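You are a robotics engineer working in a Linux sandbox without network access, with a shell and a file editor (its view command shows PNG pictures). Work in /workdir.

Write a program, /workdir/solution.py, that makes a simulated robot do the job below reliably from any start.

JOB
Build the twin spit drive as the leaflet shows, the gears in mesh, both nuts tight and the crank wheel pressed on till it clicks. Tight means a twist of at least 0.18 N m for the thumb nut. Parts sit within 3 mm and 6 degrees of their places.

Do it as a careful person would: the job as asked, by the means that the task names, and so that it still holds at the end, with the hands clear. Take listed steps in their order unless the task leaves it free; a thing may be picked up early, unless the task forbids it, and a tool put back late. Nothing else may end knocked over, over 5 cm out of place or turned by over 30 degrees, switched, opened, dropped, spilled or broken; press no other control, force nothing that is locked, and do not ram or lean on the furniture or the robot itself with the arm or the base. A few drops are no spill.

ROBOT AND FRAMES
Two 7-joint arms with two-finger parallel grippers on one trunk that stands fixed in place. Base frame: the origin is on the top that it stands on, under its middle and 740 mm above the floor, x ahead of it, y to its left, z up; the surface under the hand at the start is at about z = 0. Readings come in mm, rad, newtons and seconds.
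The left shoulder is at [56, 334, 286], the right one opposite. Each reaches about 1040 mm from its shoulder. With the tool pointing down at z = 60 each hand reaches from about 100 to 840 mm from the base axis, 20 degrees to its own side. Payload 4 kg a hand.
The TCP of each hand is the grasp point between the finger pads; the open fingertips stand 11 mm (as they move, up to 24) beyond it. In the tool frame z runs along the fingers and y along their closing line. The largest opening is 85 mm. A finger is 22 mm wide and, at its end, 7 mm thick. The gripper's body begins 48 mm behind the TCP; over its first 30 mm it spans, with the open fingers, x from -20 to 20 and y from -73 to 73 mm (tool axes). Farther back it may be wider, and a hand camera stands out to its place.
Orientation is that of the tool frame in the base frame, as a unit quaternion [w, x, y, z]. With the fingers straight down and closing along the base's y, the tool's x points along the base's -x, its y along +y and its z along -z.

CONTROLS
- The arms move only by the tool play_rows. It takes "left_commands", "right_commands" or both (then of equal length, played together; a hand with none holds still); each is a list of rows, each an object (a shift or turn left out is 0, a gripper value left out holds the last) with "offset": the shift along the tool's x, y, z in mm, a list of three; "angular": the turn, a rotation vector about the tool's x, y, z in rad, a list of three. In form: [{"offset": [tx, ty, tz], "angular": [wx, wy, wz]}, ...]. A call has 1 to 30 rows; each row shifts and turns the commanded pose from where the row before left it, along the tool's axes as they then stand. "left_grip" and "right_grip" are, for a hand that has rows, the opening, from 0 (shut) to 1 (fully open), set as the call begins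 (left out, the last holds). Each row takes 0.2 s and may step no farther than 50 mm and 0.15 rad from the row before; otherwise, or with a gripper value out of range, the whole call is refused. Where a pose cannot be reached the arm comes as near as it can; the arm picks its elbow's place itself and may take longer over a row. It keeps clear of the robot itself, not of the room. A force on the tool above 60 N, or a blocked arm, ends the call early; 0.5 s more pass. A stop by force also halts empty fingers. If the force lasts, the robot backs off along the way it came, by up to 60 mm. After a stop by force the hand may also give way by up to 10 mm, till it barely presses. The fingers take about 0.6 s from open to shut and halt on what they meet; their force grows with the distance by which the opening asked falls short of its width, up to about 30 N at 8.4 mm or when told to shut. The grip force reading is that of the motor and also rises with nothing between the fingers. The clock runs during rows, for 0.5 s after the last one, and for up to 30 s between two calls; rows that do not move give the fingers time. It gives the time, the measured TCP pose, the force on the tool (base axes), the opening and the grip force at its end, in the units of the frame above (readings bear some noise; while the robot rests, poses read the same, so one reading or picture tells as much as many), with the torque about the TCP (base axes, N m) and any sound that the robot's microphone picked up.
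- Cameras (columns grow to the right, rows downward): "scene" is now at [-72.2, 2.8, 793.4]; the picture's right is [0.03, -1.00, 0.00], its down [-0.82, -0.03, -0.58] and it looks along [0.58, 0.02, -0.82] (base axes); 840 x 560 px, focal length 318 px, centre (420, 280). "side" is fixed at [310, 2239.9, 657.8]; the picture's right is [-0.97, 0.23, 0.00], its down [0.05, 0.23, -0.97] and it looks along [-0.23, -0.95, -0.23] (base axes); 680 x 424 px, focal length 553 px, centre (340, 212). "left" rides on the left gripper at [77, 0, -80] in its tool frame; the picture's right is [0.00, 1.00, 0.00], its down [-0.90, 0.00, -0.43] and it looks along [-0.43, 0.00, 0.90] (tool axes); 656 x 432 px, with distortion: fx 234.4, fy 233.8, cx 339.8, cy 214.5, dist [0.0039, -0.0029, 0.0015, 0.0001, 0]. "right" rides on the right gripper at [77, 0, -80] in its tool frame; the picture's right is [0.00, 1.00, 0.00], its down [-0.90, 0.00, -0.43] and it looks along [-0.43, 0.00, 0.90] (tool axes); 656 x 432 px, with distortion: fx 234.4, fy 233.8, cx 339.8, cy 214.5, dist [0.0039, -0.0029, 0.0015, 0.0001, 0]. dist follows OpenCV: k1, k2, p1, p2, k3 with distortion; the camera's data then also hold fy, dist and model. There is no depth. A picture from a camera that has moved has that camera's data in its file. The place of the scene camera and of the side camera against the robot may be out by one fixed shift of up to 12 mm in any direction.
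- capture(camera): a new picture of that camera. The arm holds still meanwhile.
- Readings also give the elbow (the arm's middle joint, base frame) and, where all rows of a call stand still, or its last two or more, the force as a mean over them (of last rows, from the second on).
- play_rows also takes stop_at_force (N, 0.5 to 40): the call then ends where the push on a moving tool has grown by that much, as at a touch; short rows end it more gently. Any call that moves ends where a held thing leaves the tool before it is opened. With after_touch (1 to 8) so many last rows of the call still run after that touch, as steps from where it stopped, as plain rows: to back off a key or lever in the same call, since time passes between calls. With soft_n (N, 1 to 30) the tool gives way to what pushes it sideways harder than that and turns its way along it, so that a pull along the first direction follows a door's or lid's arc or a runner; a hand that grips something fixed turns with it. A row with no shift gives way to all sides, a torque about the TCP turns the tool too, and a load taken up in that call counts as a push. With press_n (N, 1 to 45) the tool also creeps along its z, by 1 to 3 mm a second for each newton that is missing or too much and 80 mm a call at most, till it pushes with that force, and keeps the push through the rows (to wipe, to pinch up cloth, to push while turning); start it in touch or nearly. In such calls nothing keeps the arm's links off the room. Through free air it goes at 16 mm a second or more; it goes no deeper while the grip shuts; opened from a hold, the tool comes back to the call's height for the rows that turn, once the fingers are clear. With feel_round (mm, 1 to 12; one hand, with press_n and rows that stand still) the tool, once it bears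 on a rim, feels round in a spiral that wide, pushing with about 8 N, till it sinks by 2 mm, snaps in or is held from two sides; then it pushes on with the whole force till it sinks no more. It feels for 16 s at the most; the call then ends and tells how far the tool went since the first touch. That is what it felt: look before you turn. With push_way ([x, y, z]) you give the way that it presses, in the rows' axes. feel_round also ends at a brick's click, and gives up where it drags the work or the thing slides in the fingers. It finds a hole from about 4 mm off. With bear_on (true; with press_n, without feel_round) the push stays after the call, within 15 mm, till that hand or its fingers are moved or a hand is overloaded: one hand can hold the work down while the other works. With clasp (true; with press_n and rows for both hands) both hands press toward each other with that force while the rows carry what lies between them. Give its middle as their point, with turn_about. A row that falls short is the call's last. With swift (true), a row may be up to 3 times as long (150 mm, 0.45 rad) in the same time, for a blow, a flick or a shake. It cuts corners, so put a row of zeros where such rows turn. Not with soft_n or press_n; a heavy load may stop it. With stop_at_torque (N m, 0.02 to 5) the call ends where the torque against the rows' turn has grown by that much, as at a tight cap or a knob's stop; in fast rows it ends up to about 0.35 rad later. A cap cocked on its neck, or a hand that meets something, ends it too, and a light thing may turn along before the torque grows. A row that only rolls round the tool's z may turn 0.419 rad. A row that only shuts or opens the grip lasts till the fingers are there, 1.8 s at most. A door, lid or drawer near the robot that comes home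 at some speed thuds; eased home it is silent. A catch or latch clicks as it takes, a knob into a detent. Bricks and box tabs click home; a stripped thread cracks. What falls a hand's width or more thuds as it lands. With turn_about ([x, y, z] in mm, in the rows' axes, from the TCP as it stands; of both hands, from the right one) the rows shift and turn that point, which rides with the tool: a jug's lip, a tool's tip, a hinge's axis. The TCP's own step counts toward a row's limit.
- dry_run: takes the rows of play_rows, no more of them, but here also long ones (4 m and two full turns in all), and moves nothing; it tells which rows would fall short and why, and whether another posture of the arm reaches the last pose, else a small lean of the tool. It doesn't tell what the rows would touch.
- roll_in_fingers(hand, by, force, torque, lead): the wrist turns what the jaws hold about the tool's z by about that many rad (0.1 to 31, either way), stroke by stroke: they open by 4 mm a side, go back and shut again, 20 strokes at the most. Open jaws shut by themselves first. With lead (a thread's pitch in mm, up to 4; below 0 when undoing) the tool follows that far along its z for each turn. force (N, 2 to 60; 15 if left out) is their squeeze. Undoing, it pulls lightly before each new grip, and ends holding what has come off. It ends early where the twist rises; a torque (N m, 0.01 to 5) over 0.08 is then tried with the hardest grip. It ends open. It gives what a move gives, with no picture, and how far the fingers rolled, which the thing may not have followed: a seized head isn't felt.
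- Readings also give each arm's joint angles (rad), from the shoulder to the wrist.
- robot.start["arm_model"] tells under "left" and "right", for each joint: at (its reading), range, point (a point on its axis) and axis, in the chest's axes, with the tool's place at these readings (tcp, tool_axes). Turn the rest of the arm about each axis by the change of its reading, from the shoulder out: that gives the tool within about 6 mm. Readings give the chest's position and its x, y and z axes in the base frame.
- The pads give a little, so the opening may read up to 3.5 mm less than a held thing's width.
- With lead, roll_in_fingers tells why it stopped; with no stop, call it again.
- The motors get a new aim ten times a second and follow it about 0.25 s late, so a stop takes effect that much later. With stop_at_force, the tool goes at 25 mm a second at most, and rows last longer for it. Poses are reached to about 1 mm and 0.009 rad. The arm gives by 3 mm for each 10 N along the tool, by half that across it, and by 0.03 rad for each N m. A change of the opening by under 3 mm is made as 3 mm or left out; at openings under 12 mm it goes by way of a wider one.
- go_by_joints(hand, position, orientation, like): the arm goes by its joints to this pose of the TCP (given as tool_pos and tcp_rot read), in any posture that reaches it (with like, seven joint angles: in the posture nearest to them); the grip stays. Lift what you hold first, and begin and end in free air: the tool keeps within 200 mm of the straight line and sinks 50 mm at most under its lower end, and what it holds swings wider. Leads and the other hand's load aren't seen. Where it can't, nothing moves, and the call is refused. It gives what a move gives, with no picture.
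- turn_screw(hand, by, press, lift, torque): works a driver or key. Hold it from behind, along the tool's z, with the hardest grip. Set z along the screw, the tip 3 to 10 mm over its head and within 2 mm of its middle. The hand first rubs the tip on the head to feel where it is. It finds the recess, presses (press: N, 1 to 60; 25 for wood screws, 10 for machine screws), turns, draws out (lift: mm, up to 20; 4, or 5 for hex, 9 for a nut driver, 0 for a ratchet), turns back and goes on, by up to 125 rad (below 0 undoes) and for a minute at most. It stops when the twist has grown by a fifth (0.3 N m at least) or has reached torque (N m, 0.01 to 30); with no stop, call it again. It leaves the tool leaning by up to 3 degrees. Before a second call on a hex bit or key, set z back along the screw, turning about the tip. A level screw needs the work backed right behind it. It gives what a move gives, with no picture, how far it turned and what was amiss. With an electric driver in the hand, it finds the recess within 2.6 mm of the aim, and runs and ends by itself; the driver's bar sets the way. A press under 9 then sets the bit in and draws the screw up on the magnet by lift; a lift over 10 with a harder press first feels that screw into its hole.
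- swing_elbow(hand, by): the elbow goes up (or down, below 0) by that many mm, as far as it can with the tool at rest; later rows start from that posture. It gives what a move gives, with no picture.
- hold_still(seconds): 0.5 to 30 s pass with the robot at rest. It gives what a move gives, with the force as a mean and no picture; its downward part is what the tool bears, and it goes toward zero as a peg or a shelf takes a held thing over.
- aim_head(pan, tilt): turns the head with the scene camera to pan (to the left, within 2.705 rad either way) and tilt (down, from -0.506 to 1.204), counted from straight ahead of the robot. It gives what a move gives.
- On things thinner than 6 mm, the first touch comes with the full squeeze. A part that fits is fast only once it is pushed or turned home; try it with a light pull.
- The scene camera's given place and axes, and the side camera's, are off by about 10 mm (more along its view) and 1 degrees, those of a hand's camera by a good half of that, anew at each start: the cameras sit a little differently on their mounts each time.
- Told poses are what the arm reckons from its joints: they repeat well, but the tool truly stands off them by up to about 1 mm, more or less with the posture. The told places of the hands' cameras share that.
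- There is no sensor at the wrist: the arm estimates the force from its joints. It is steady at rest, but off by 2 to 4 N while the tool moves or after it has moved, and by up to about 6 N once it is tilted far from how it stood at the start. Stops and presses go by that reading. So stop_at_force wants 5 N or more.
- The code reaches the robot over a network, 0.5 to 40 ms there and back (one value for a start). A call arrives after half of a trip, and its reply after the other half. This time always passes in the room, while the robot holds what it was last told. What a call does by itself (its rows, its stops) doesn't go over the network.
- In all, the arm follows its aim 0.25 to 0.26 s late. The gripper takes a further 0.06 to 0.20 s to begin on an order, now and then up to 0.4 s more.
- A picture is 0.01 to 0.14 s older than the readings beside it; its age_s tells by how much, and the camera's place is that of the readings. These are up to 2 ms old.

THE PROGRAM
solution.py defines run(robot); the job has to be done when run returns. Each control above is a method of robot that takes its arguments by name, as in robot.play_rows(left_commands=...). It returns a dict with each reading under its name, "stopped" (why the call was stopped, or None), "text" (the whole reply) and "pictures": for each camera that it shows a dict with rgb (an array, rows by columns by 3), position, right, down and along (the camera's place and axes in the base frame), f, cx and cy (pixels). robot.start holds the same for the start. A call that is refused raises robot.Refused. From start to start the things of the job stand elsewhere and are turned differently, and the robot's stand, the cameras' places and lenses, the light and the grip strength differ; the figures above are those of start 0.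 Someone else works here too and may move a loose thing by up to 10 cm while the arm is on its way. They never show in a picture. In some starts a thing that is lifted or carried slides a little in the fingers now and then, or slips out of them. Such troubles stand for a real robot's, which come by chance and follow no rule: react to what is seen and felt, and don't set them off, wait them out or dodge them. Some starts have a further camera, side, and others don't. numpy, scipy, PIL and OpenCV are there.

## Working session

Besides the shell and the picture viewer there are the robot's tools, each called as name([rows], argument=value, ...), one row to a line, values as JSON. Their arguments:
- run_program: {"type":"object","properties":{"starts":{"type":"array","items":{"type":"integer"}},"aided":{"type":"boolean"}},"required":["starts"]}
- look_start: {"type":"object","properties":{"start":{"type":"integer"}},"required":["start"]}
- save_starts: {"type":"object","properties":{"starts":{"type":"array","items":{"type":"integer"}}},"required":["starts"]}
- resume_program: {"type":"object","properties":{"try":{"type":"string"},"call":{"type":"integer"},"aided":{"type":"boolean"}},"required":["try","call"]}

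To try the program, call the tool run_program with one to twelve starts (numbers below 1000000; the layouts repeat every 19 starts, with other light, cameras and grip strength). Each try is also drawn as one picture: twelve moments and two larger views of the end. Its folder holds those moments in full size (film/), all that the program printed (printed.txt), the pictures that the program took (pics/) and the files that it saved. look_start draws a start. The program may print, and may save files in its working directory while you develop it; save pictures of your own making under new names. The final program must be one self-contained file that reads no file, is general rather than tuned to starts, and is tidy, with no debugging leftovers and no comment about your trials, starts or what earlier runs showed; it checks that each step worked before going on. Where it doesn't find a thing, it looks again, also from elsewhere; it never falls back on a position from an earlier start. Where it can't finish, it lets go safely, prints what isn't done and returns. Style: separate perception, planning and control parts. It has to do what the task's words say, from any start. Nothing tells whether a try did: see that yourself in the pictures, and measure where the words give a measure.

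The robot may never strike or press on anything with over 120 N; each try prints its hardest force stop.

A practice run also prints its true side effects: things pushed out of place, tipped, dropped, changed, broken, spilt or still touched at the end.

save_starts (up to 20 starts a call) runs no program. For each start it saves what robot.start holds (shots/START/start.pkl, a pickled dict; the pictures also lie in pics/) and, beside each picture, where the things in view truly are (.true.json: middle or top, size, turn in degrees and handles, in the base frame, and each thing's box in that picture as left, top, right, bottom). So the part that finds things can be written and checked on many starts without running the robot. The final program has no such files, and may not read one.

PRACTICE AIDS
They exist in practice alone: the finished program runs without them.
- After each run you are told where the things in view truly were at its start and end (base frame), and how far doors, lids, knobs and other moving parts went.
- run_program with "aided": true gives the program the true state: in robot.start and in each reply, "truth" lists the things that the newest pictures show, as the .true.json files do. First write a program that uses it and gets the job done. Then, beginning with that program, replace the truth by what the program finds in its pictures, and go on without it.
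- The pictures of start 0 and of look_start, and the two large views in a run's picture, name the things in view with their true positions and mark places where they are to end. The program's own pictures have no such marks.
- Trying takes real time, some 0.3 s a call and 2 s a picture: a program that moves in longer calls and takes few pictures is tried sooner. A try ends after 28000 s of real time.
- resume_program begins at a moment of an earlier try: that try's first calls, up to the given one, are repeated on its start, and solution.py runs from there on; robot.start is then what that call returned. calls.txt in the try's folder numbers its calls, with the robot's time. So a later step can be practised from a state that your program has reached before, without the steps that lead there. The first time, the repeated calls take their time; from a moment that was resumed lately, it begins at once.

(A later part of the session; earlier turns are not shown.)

View /workdir/v/a.png

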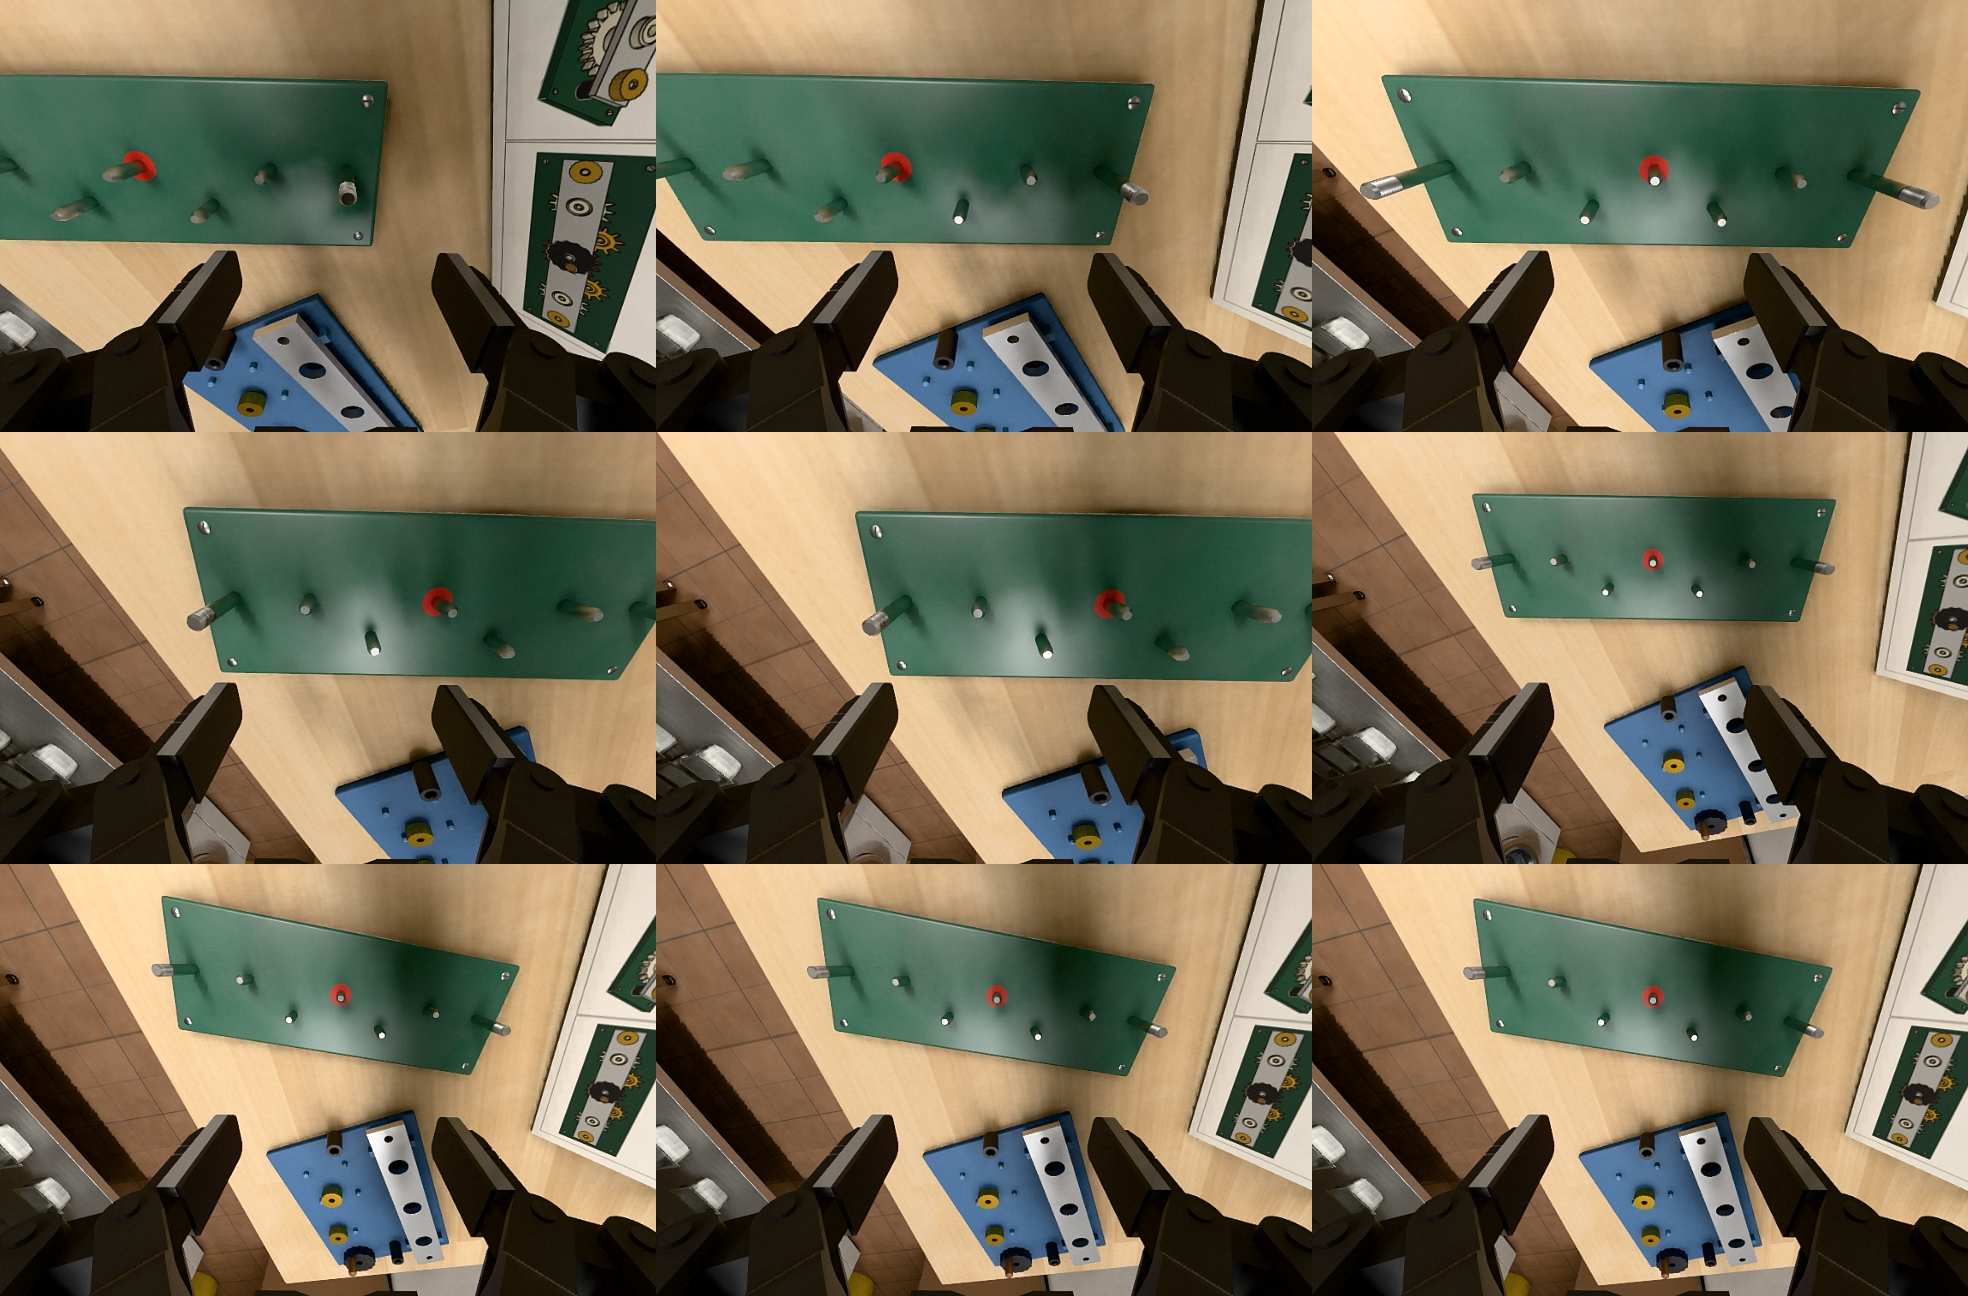

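View /workdir/v/b.png

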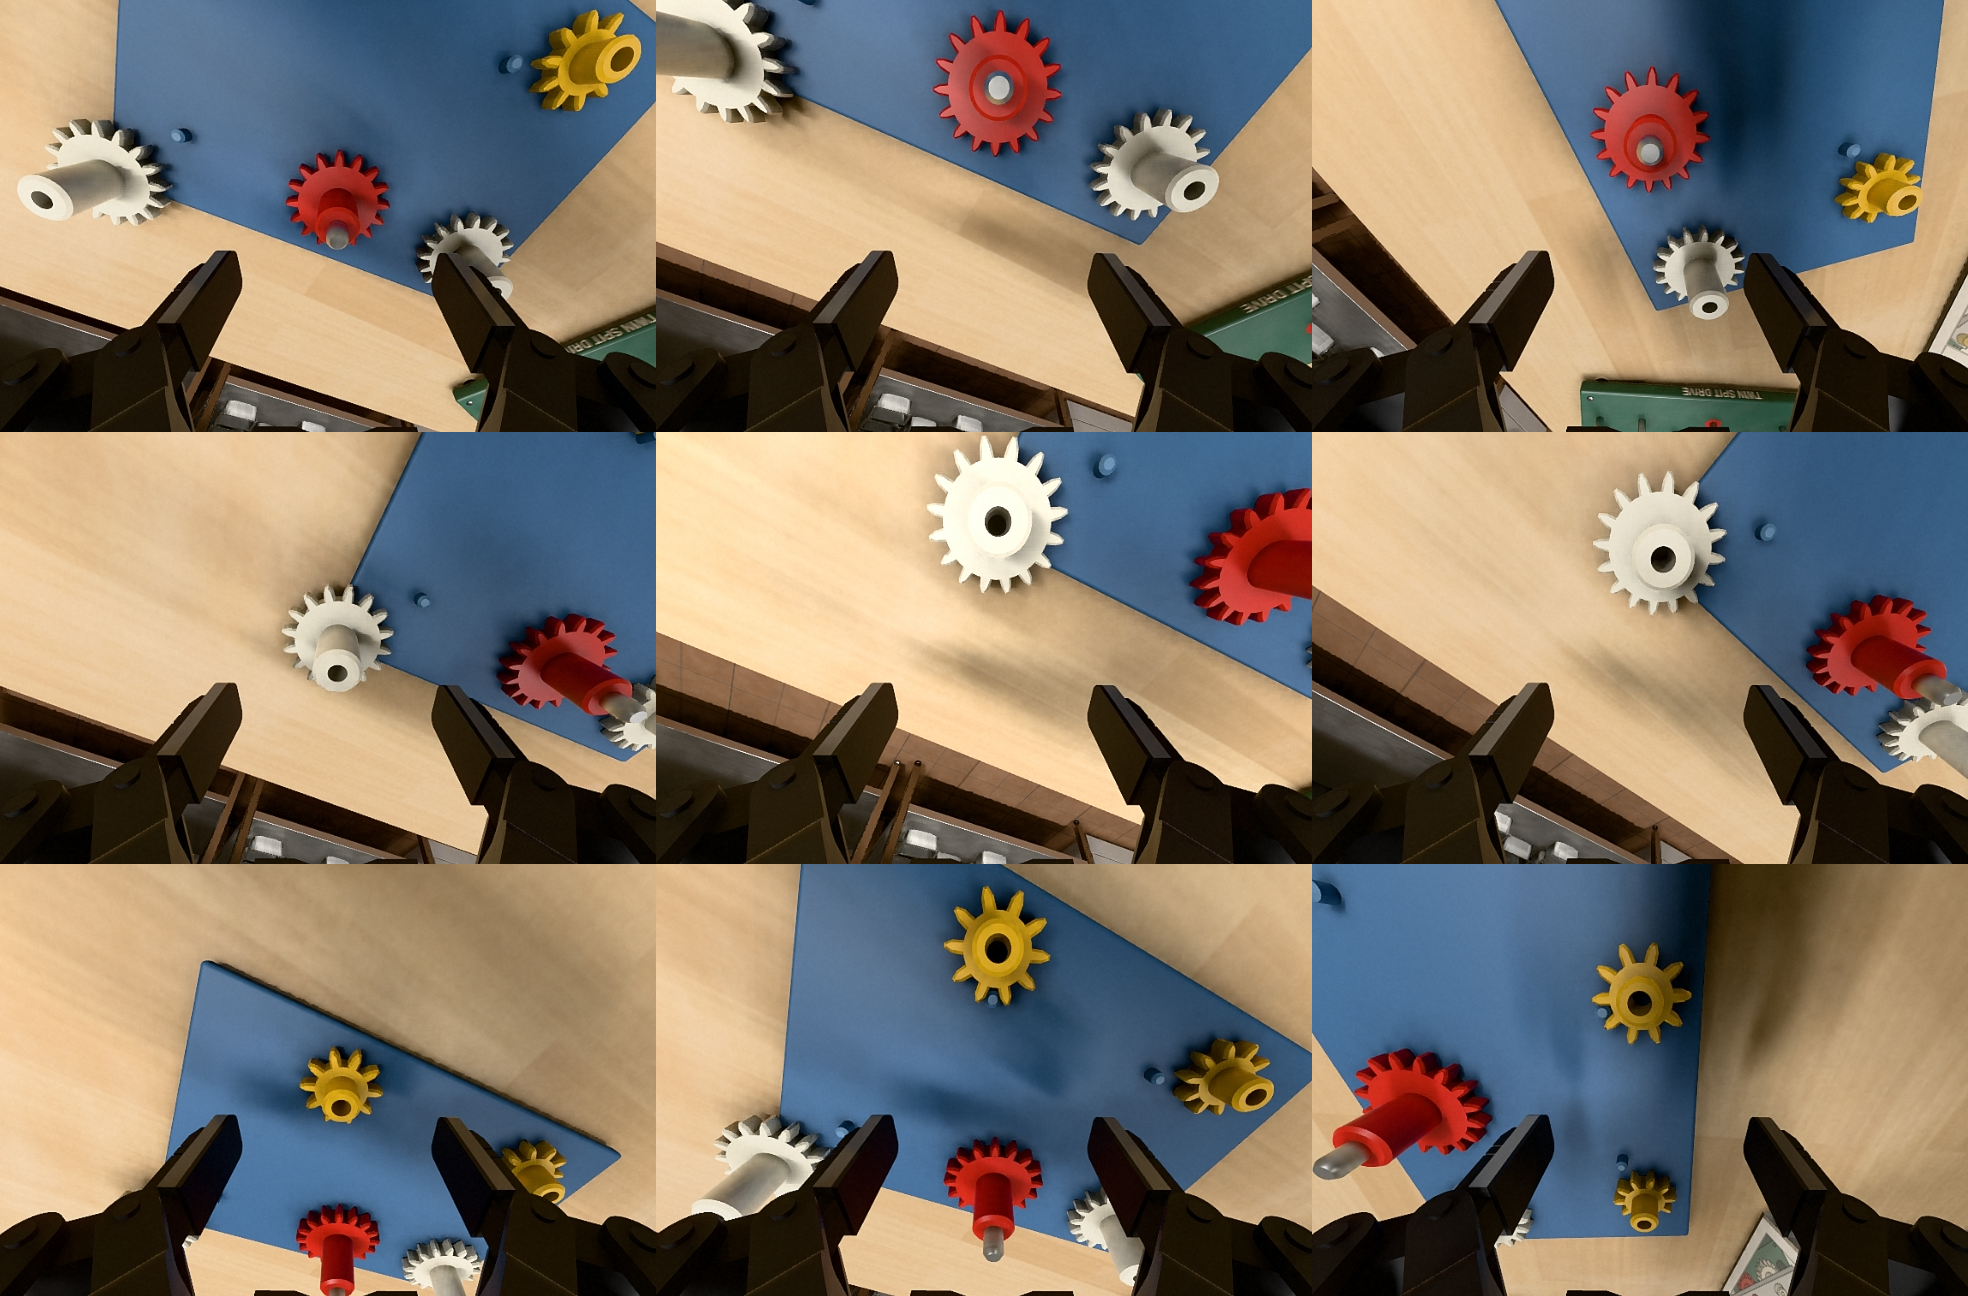

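View /workdir/v/c.png

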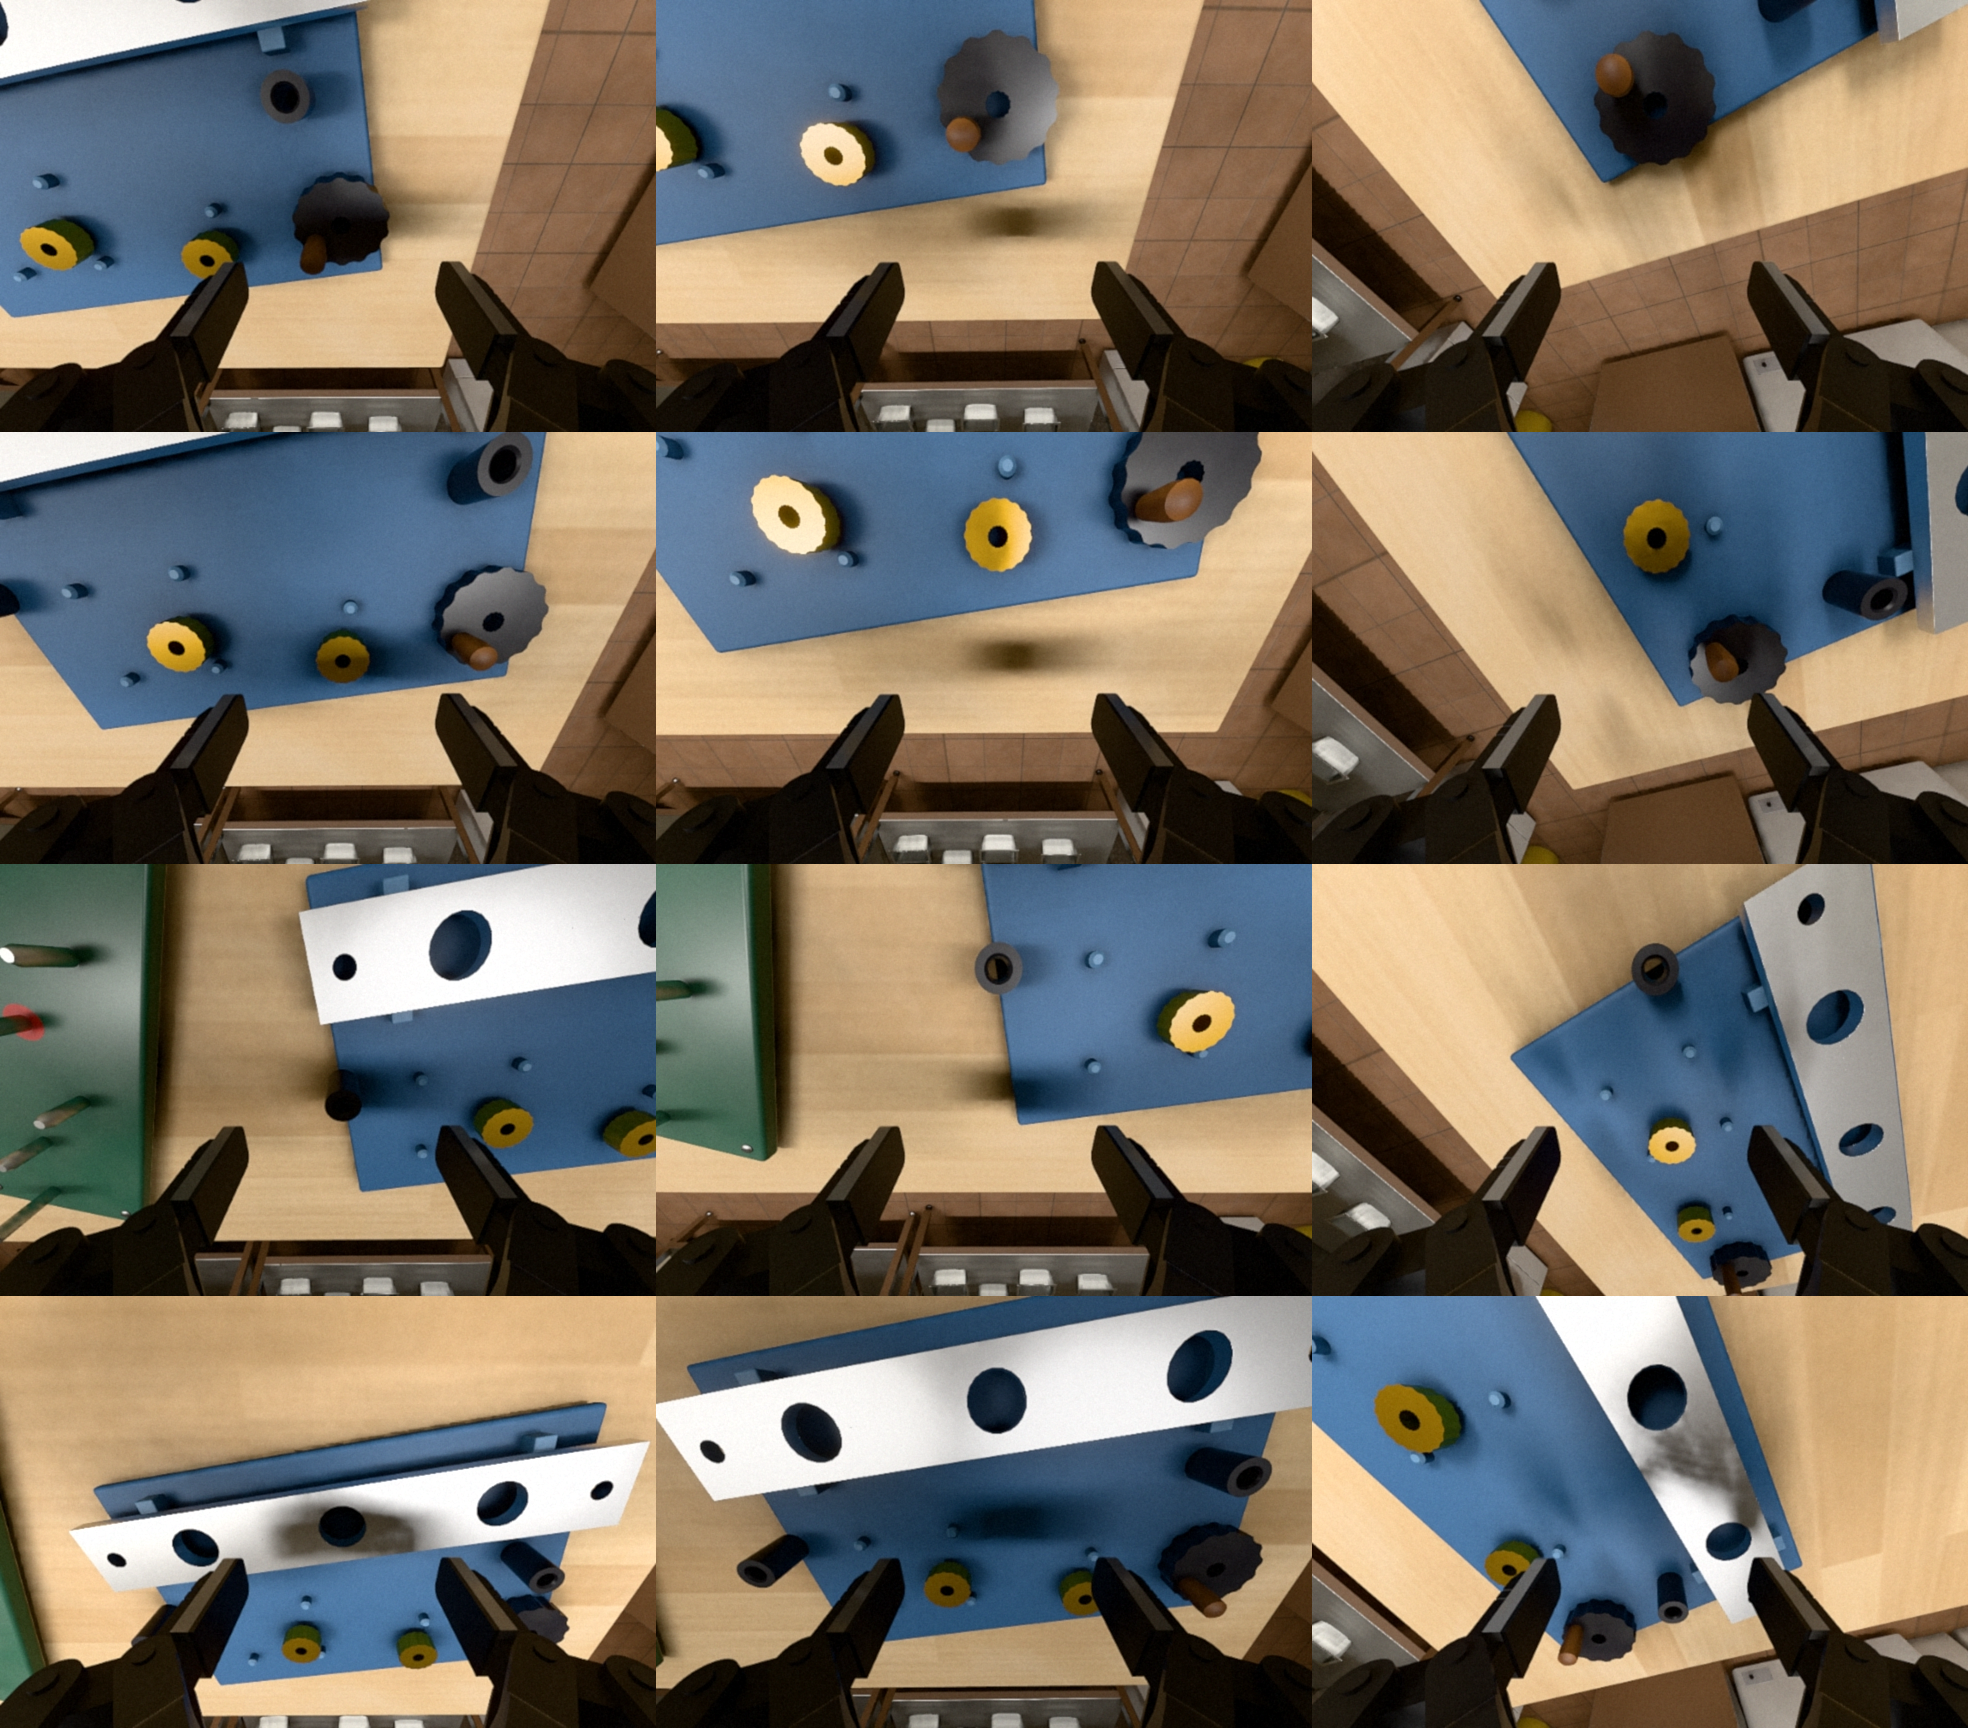

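```bash
cd /workdir; cat > dev/g0.py <<'E'
import numpy as np,cv2,pickle
from scipy.spatial.transform import Rotation as Rot
from scipy.optimize import least_squares
def proj(p,P,c=np.zeros(6),df=0):
    R=np.c_[p['right'],p['down'],p['along']]
    X=((np.asarray(P,float)-p['position'])@R-c[:3])@Rot.from_rotvec(c[3:6]).as_matrix()
    x,y=X[...,0]/X[...,2],X[...,1]/X[...,2]
    k1,k2,p1,p2,k3=p['dist'];r2=x*x+y*y;g=1+k1*r2+k2*r2*r2
    xd=x*g+2*p1*x*y+p2*(r2+2*x*x);yd=y*g+p1*(r2+2*y*y)+2*p2*x*y
    return np.stack([xd*p['f']*(1+df)+p['cx'],yd*p['fy']*(1+df)+p['cy']],-1)
E
python3 -c "
import sys;sys.path.insert(0,'dev')
from g0 import *
S=pickle.load(open('runs/003_start16/shots.pkl','rb'))
P=[s[2]['pictures'][s[1]] for s in S]
def crop(i,x,y,w=110,h=90,k=5):
    im=P[i]['rgb'][...,::-1]
    im=cv2.copyMakeBorder(im,100,100,100,100,0)
    return cv2.resize(im[y-h//2+100:y+h//2+100,x-w//2+100:x+w//2+100],None,fx=k,fy=k,interpolation=cv2.INTER_CUBIC)
a=[crop(2,95,180),crop(0,115,185),crop(20,330,95,) ,crop(24,40,110),crop(17,45,280),crop(19,345,105),crop(22,342,105),crop(25,342,105),crop(24,343,230)]
cv2.imwrite('v/a.png',np.vstack([np.hstack(a[i*3:i*3+3]) for i in range(3)]))
import glob
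for s in range(20):
    st=pickle.load(open(f'shots/{s}/start.pkl','rb'))
    print(s,st['left_joint angles'],st['right_joint angles'],st['left_tcp_rot'],st['pictures']['left']['cx'],st['pictures']['right']['cy'],st['head pan, tilt'])
"
```

```text
0 [-0.857, 0.557, -1.487, 1.539, 0.553, 1.552, 2.515] [0.555, 0.262, -0.213, 1.489, 0.056, 1.398, 2.37] [0.001, -0.002, 1.0, -0.001] 339.8 214.5 [0.031, 0.958]
1 [0.586, 0.354, 1.037, 1.634, -0.311, 1.333, -2.642] [0.567, 0.447, 0.857, 1.635, -0.354, 1.222, -2.777] [-0.001, 0.002, 1.0, 0.0] 339.8 214.5 [-0.155, 0.846]
2 [0.326, 0.44, 0.789, 1.318, -0.307, 1.508, -2.709] [0.775, 0.332, -0.016, 1.361, 0.005, 1.449, 2.349] [0.0, 0.0, 1.0, 0.0] 339.8 214.5 [0.176, 0.82]
3 [0.433, 0.682, -0.314, 0.892, 0.195, 1.59, 2.464] [0.316, 0.489, 0.852, 1.587, -0.382, 1.244, -2.539] [0.0, 0.0, 1.0, 0.0] 339.8 214.5 [-0.337, 1.094]
4 [-0.794, 0.518, -1.297, 1.669, 0.51, 1.349, 2.557] [0.586, 0.286, -0.19, 1.532, 0.056, 1.328, 2.36] [0.001, 0.0, 1.0, 0.0] 339.8 214.5 [0.084, 0.866]
5 [-0.161, 0.4, 0.538, 1.518, -0.209, 1.281, -2.421] [0.798, 0.426, -0.037, 1.515, 0.019, 1.203, 2.304] [0.0, 0.0, 1.0, 0.001] 339.8 214.5 [0.541, 1.107]
6 [0.702, 0.304, 1.127, 1.7, -0.283, 1.318, -2.66] [0.661, 0.305, -0.12, 1.503, 0.037, 1.335, 2.358] [0.0, 0.001, 1.0, 0.0] 339.8 214.5 [0.126, 0.93]
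7 [0.124, 0.422, -0.55, 1.59, 0.23, 1.194, 2.421] [-0.529, 0.581, -1.223, 1.489, 0.546, 1.45, 2.438] [-0.001, -0.001, 1.0, -0.001] 339.8 214.5 [-0.176, 0.89]
8 [-0.553, 0.503, -1.112, 1.545, 0.456, 1.379, 2.545] [0.243, 0.38, -0.436, 1.382, 0.161, 1.414, 2.464] [0.0, 0.0, 1.0, 0.0] 339.8 214.5 [0.045, 0.972]
9 [-0.801, 0.52, -1.311, 1.66, 0.513, 1.365, 2.553] [0.764, 0.387, -0.047, 1.539, 0.019, 1.215, 2.328] [0.001, -0.001, 1.0, 0.0] 339.8 214.5 [0.068, 0.981]Traceback (most recent call last):
  File "<string>", line 15, in <module>
    print(s,st['left_joint angles'],st['right_joint angles'],st['left_tcp_rot'],st['pictures']['left']['cx'],st['pictures']['right']['cy'],st['head pan, tilt'])
                                                                                                                                           ~~^^^^^^^^^^^^^^^^^^
KeyError: 'head pan, tilt'
```

View /workdir/v/a.png

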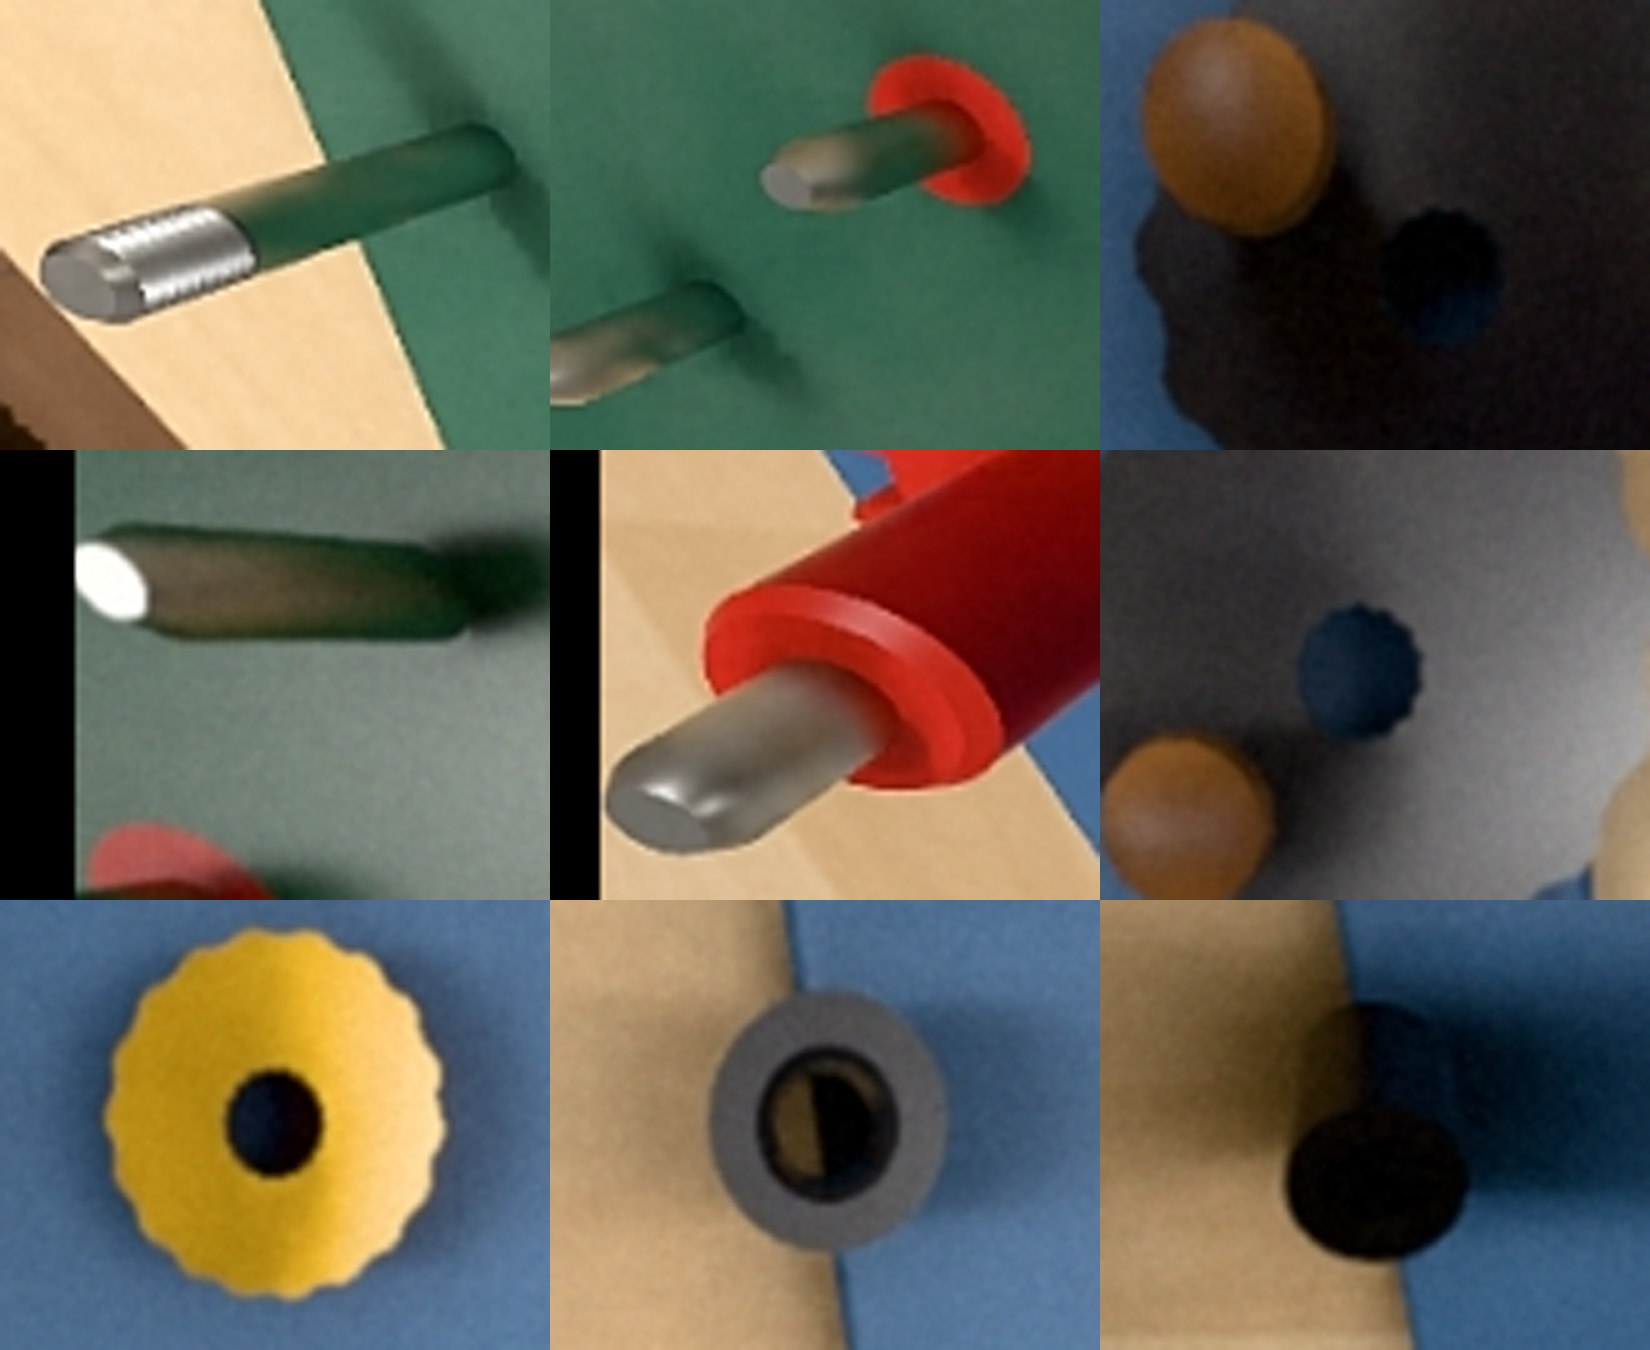

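```bash
cd /workdir; cat > dev/k0.py <<'E'
import pickle,numpy as np
from scipy.spatial.transform import Rotation as Rot
np.set_printoptions(precision=3,suppress=True,linewidth=150)
for s in (0,1):
  st=pickle.load(open(f'shots/{s}/start.pkl','rb'))
  for h in('left','right'):
    m=st['arm_model'][h]
    P=np.array(m['point']+[m['tcp']]);A=np.array(m['axis']);A/=np.linalg.norm(A,axis=1)[:,None];T=np.array(m['tool_axes']).T
    for i in range(7):
        R=Rot.from_rotvec(-A[i]*m['at'][i]).as_matrix()
        P[i+1:]=(P[i+1:]-P[i])@R.T+P[i];A[i+1:]=A[i+1:]@R.T;T=R@T
    print(s,h);print(np.c_[P[:7],A]);print(P[7],T.T.ravel())
E
python3 dev/k0.py | head -20; python3 -c "
import pickle,cv2,numpy as np
a=[]
for s,c,b in ((11,'scene',(0,0,840,330)),(16,'scene',(0,0,840,330))):
  st=pickle.load(open(f'shots/{s}/start.pkl','rb'))
  a.append(st['pictures'][c]['rgb'][b[1]:b[3],b[0]:b[2],::-1])
cv2.imwrite('v/a.png',cv2.resize(np.vstack(a),None,fx=1.6,fy=1.6))
"
```

```text
0 left
[[  60.     330.    -128.3      0.       0.      -1.   ]
 [  59.966  335.391    0.       0.       1.       0.   ]
 [  59.971  341.798  210.401   -0.       0.       1.   ]
 [  60.084  335.411  420.839    0.       1.      -0.   ]
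 [  60.1    329.048  629.247    0.       0.       1.   ]
 [  60.198  328.945  735.121    0.       1.      -0.   ]
 [  60.164  328.825  902.521   -0.       0.       1.   ]]
[  60.136  328.933 1044.622] [-1.  0. -0. -0. -1.  0. -0.  0.  1.]
0 right
[[  60.    -330.    -128.3      0.       0.       1.   ]
 [  59.959 -335.385    0.      -0.       1.       0.   ]
 [  59.98  -341.782  210.448   -0.      -0.      -1.   ]
 [  60.021 -335.342  420.847   -0.       1.       0.   ]
 [  60.057 -329.016  629.271   -0.      -0.      -1.   ]
 [  60.06  -328.839  735.171   -0.       1.      -0.   ]
 [  60.06  -328.698  902.671   -0.      -0.      -1.   ]]
[  60.068 -328.774 1044.671] [-1. -0.  0.  0. -1.  0.  0.  0.  1.]
1 left
[[  60.     330.    -128.3      0.       0.      -1.   ]
```

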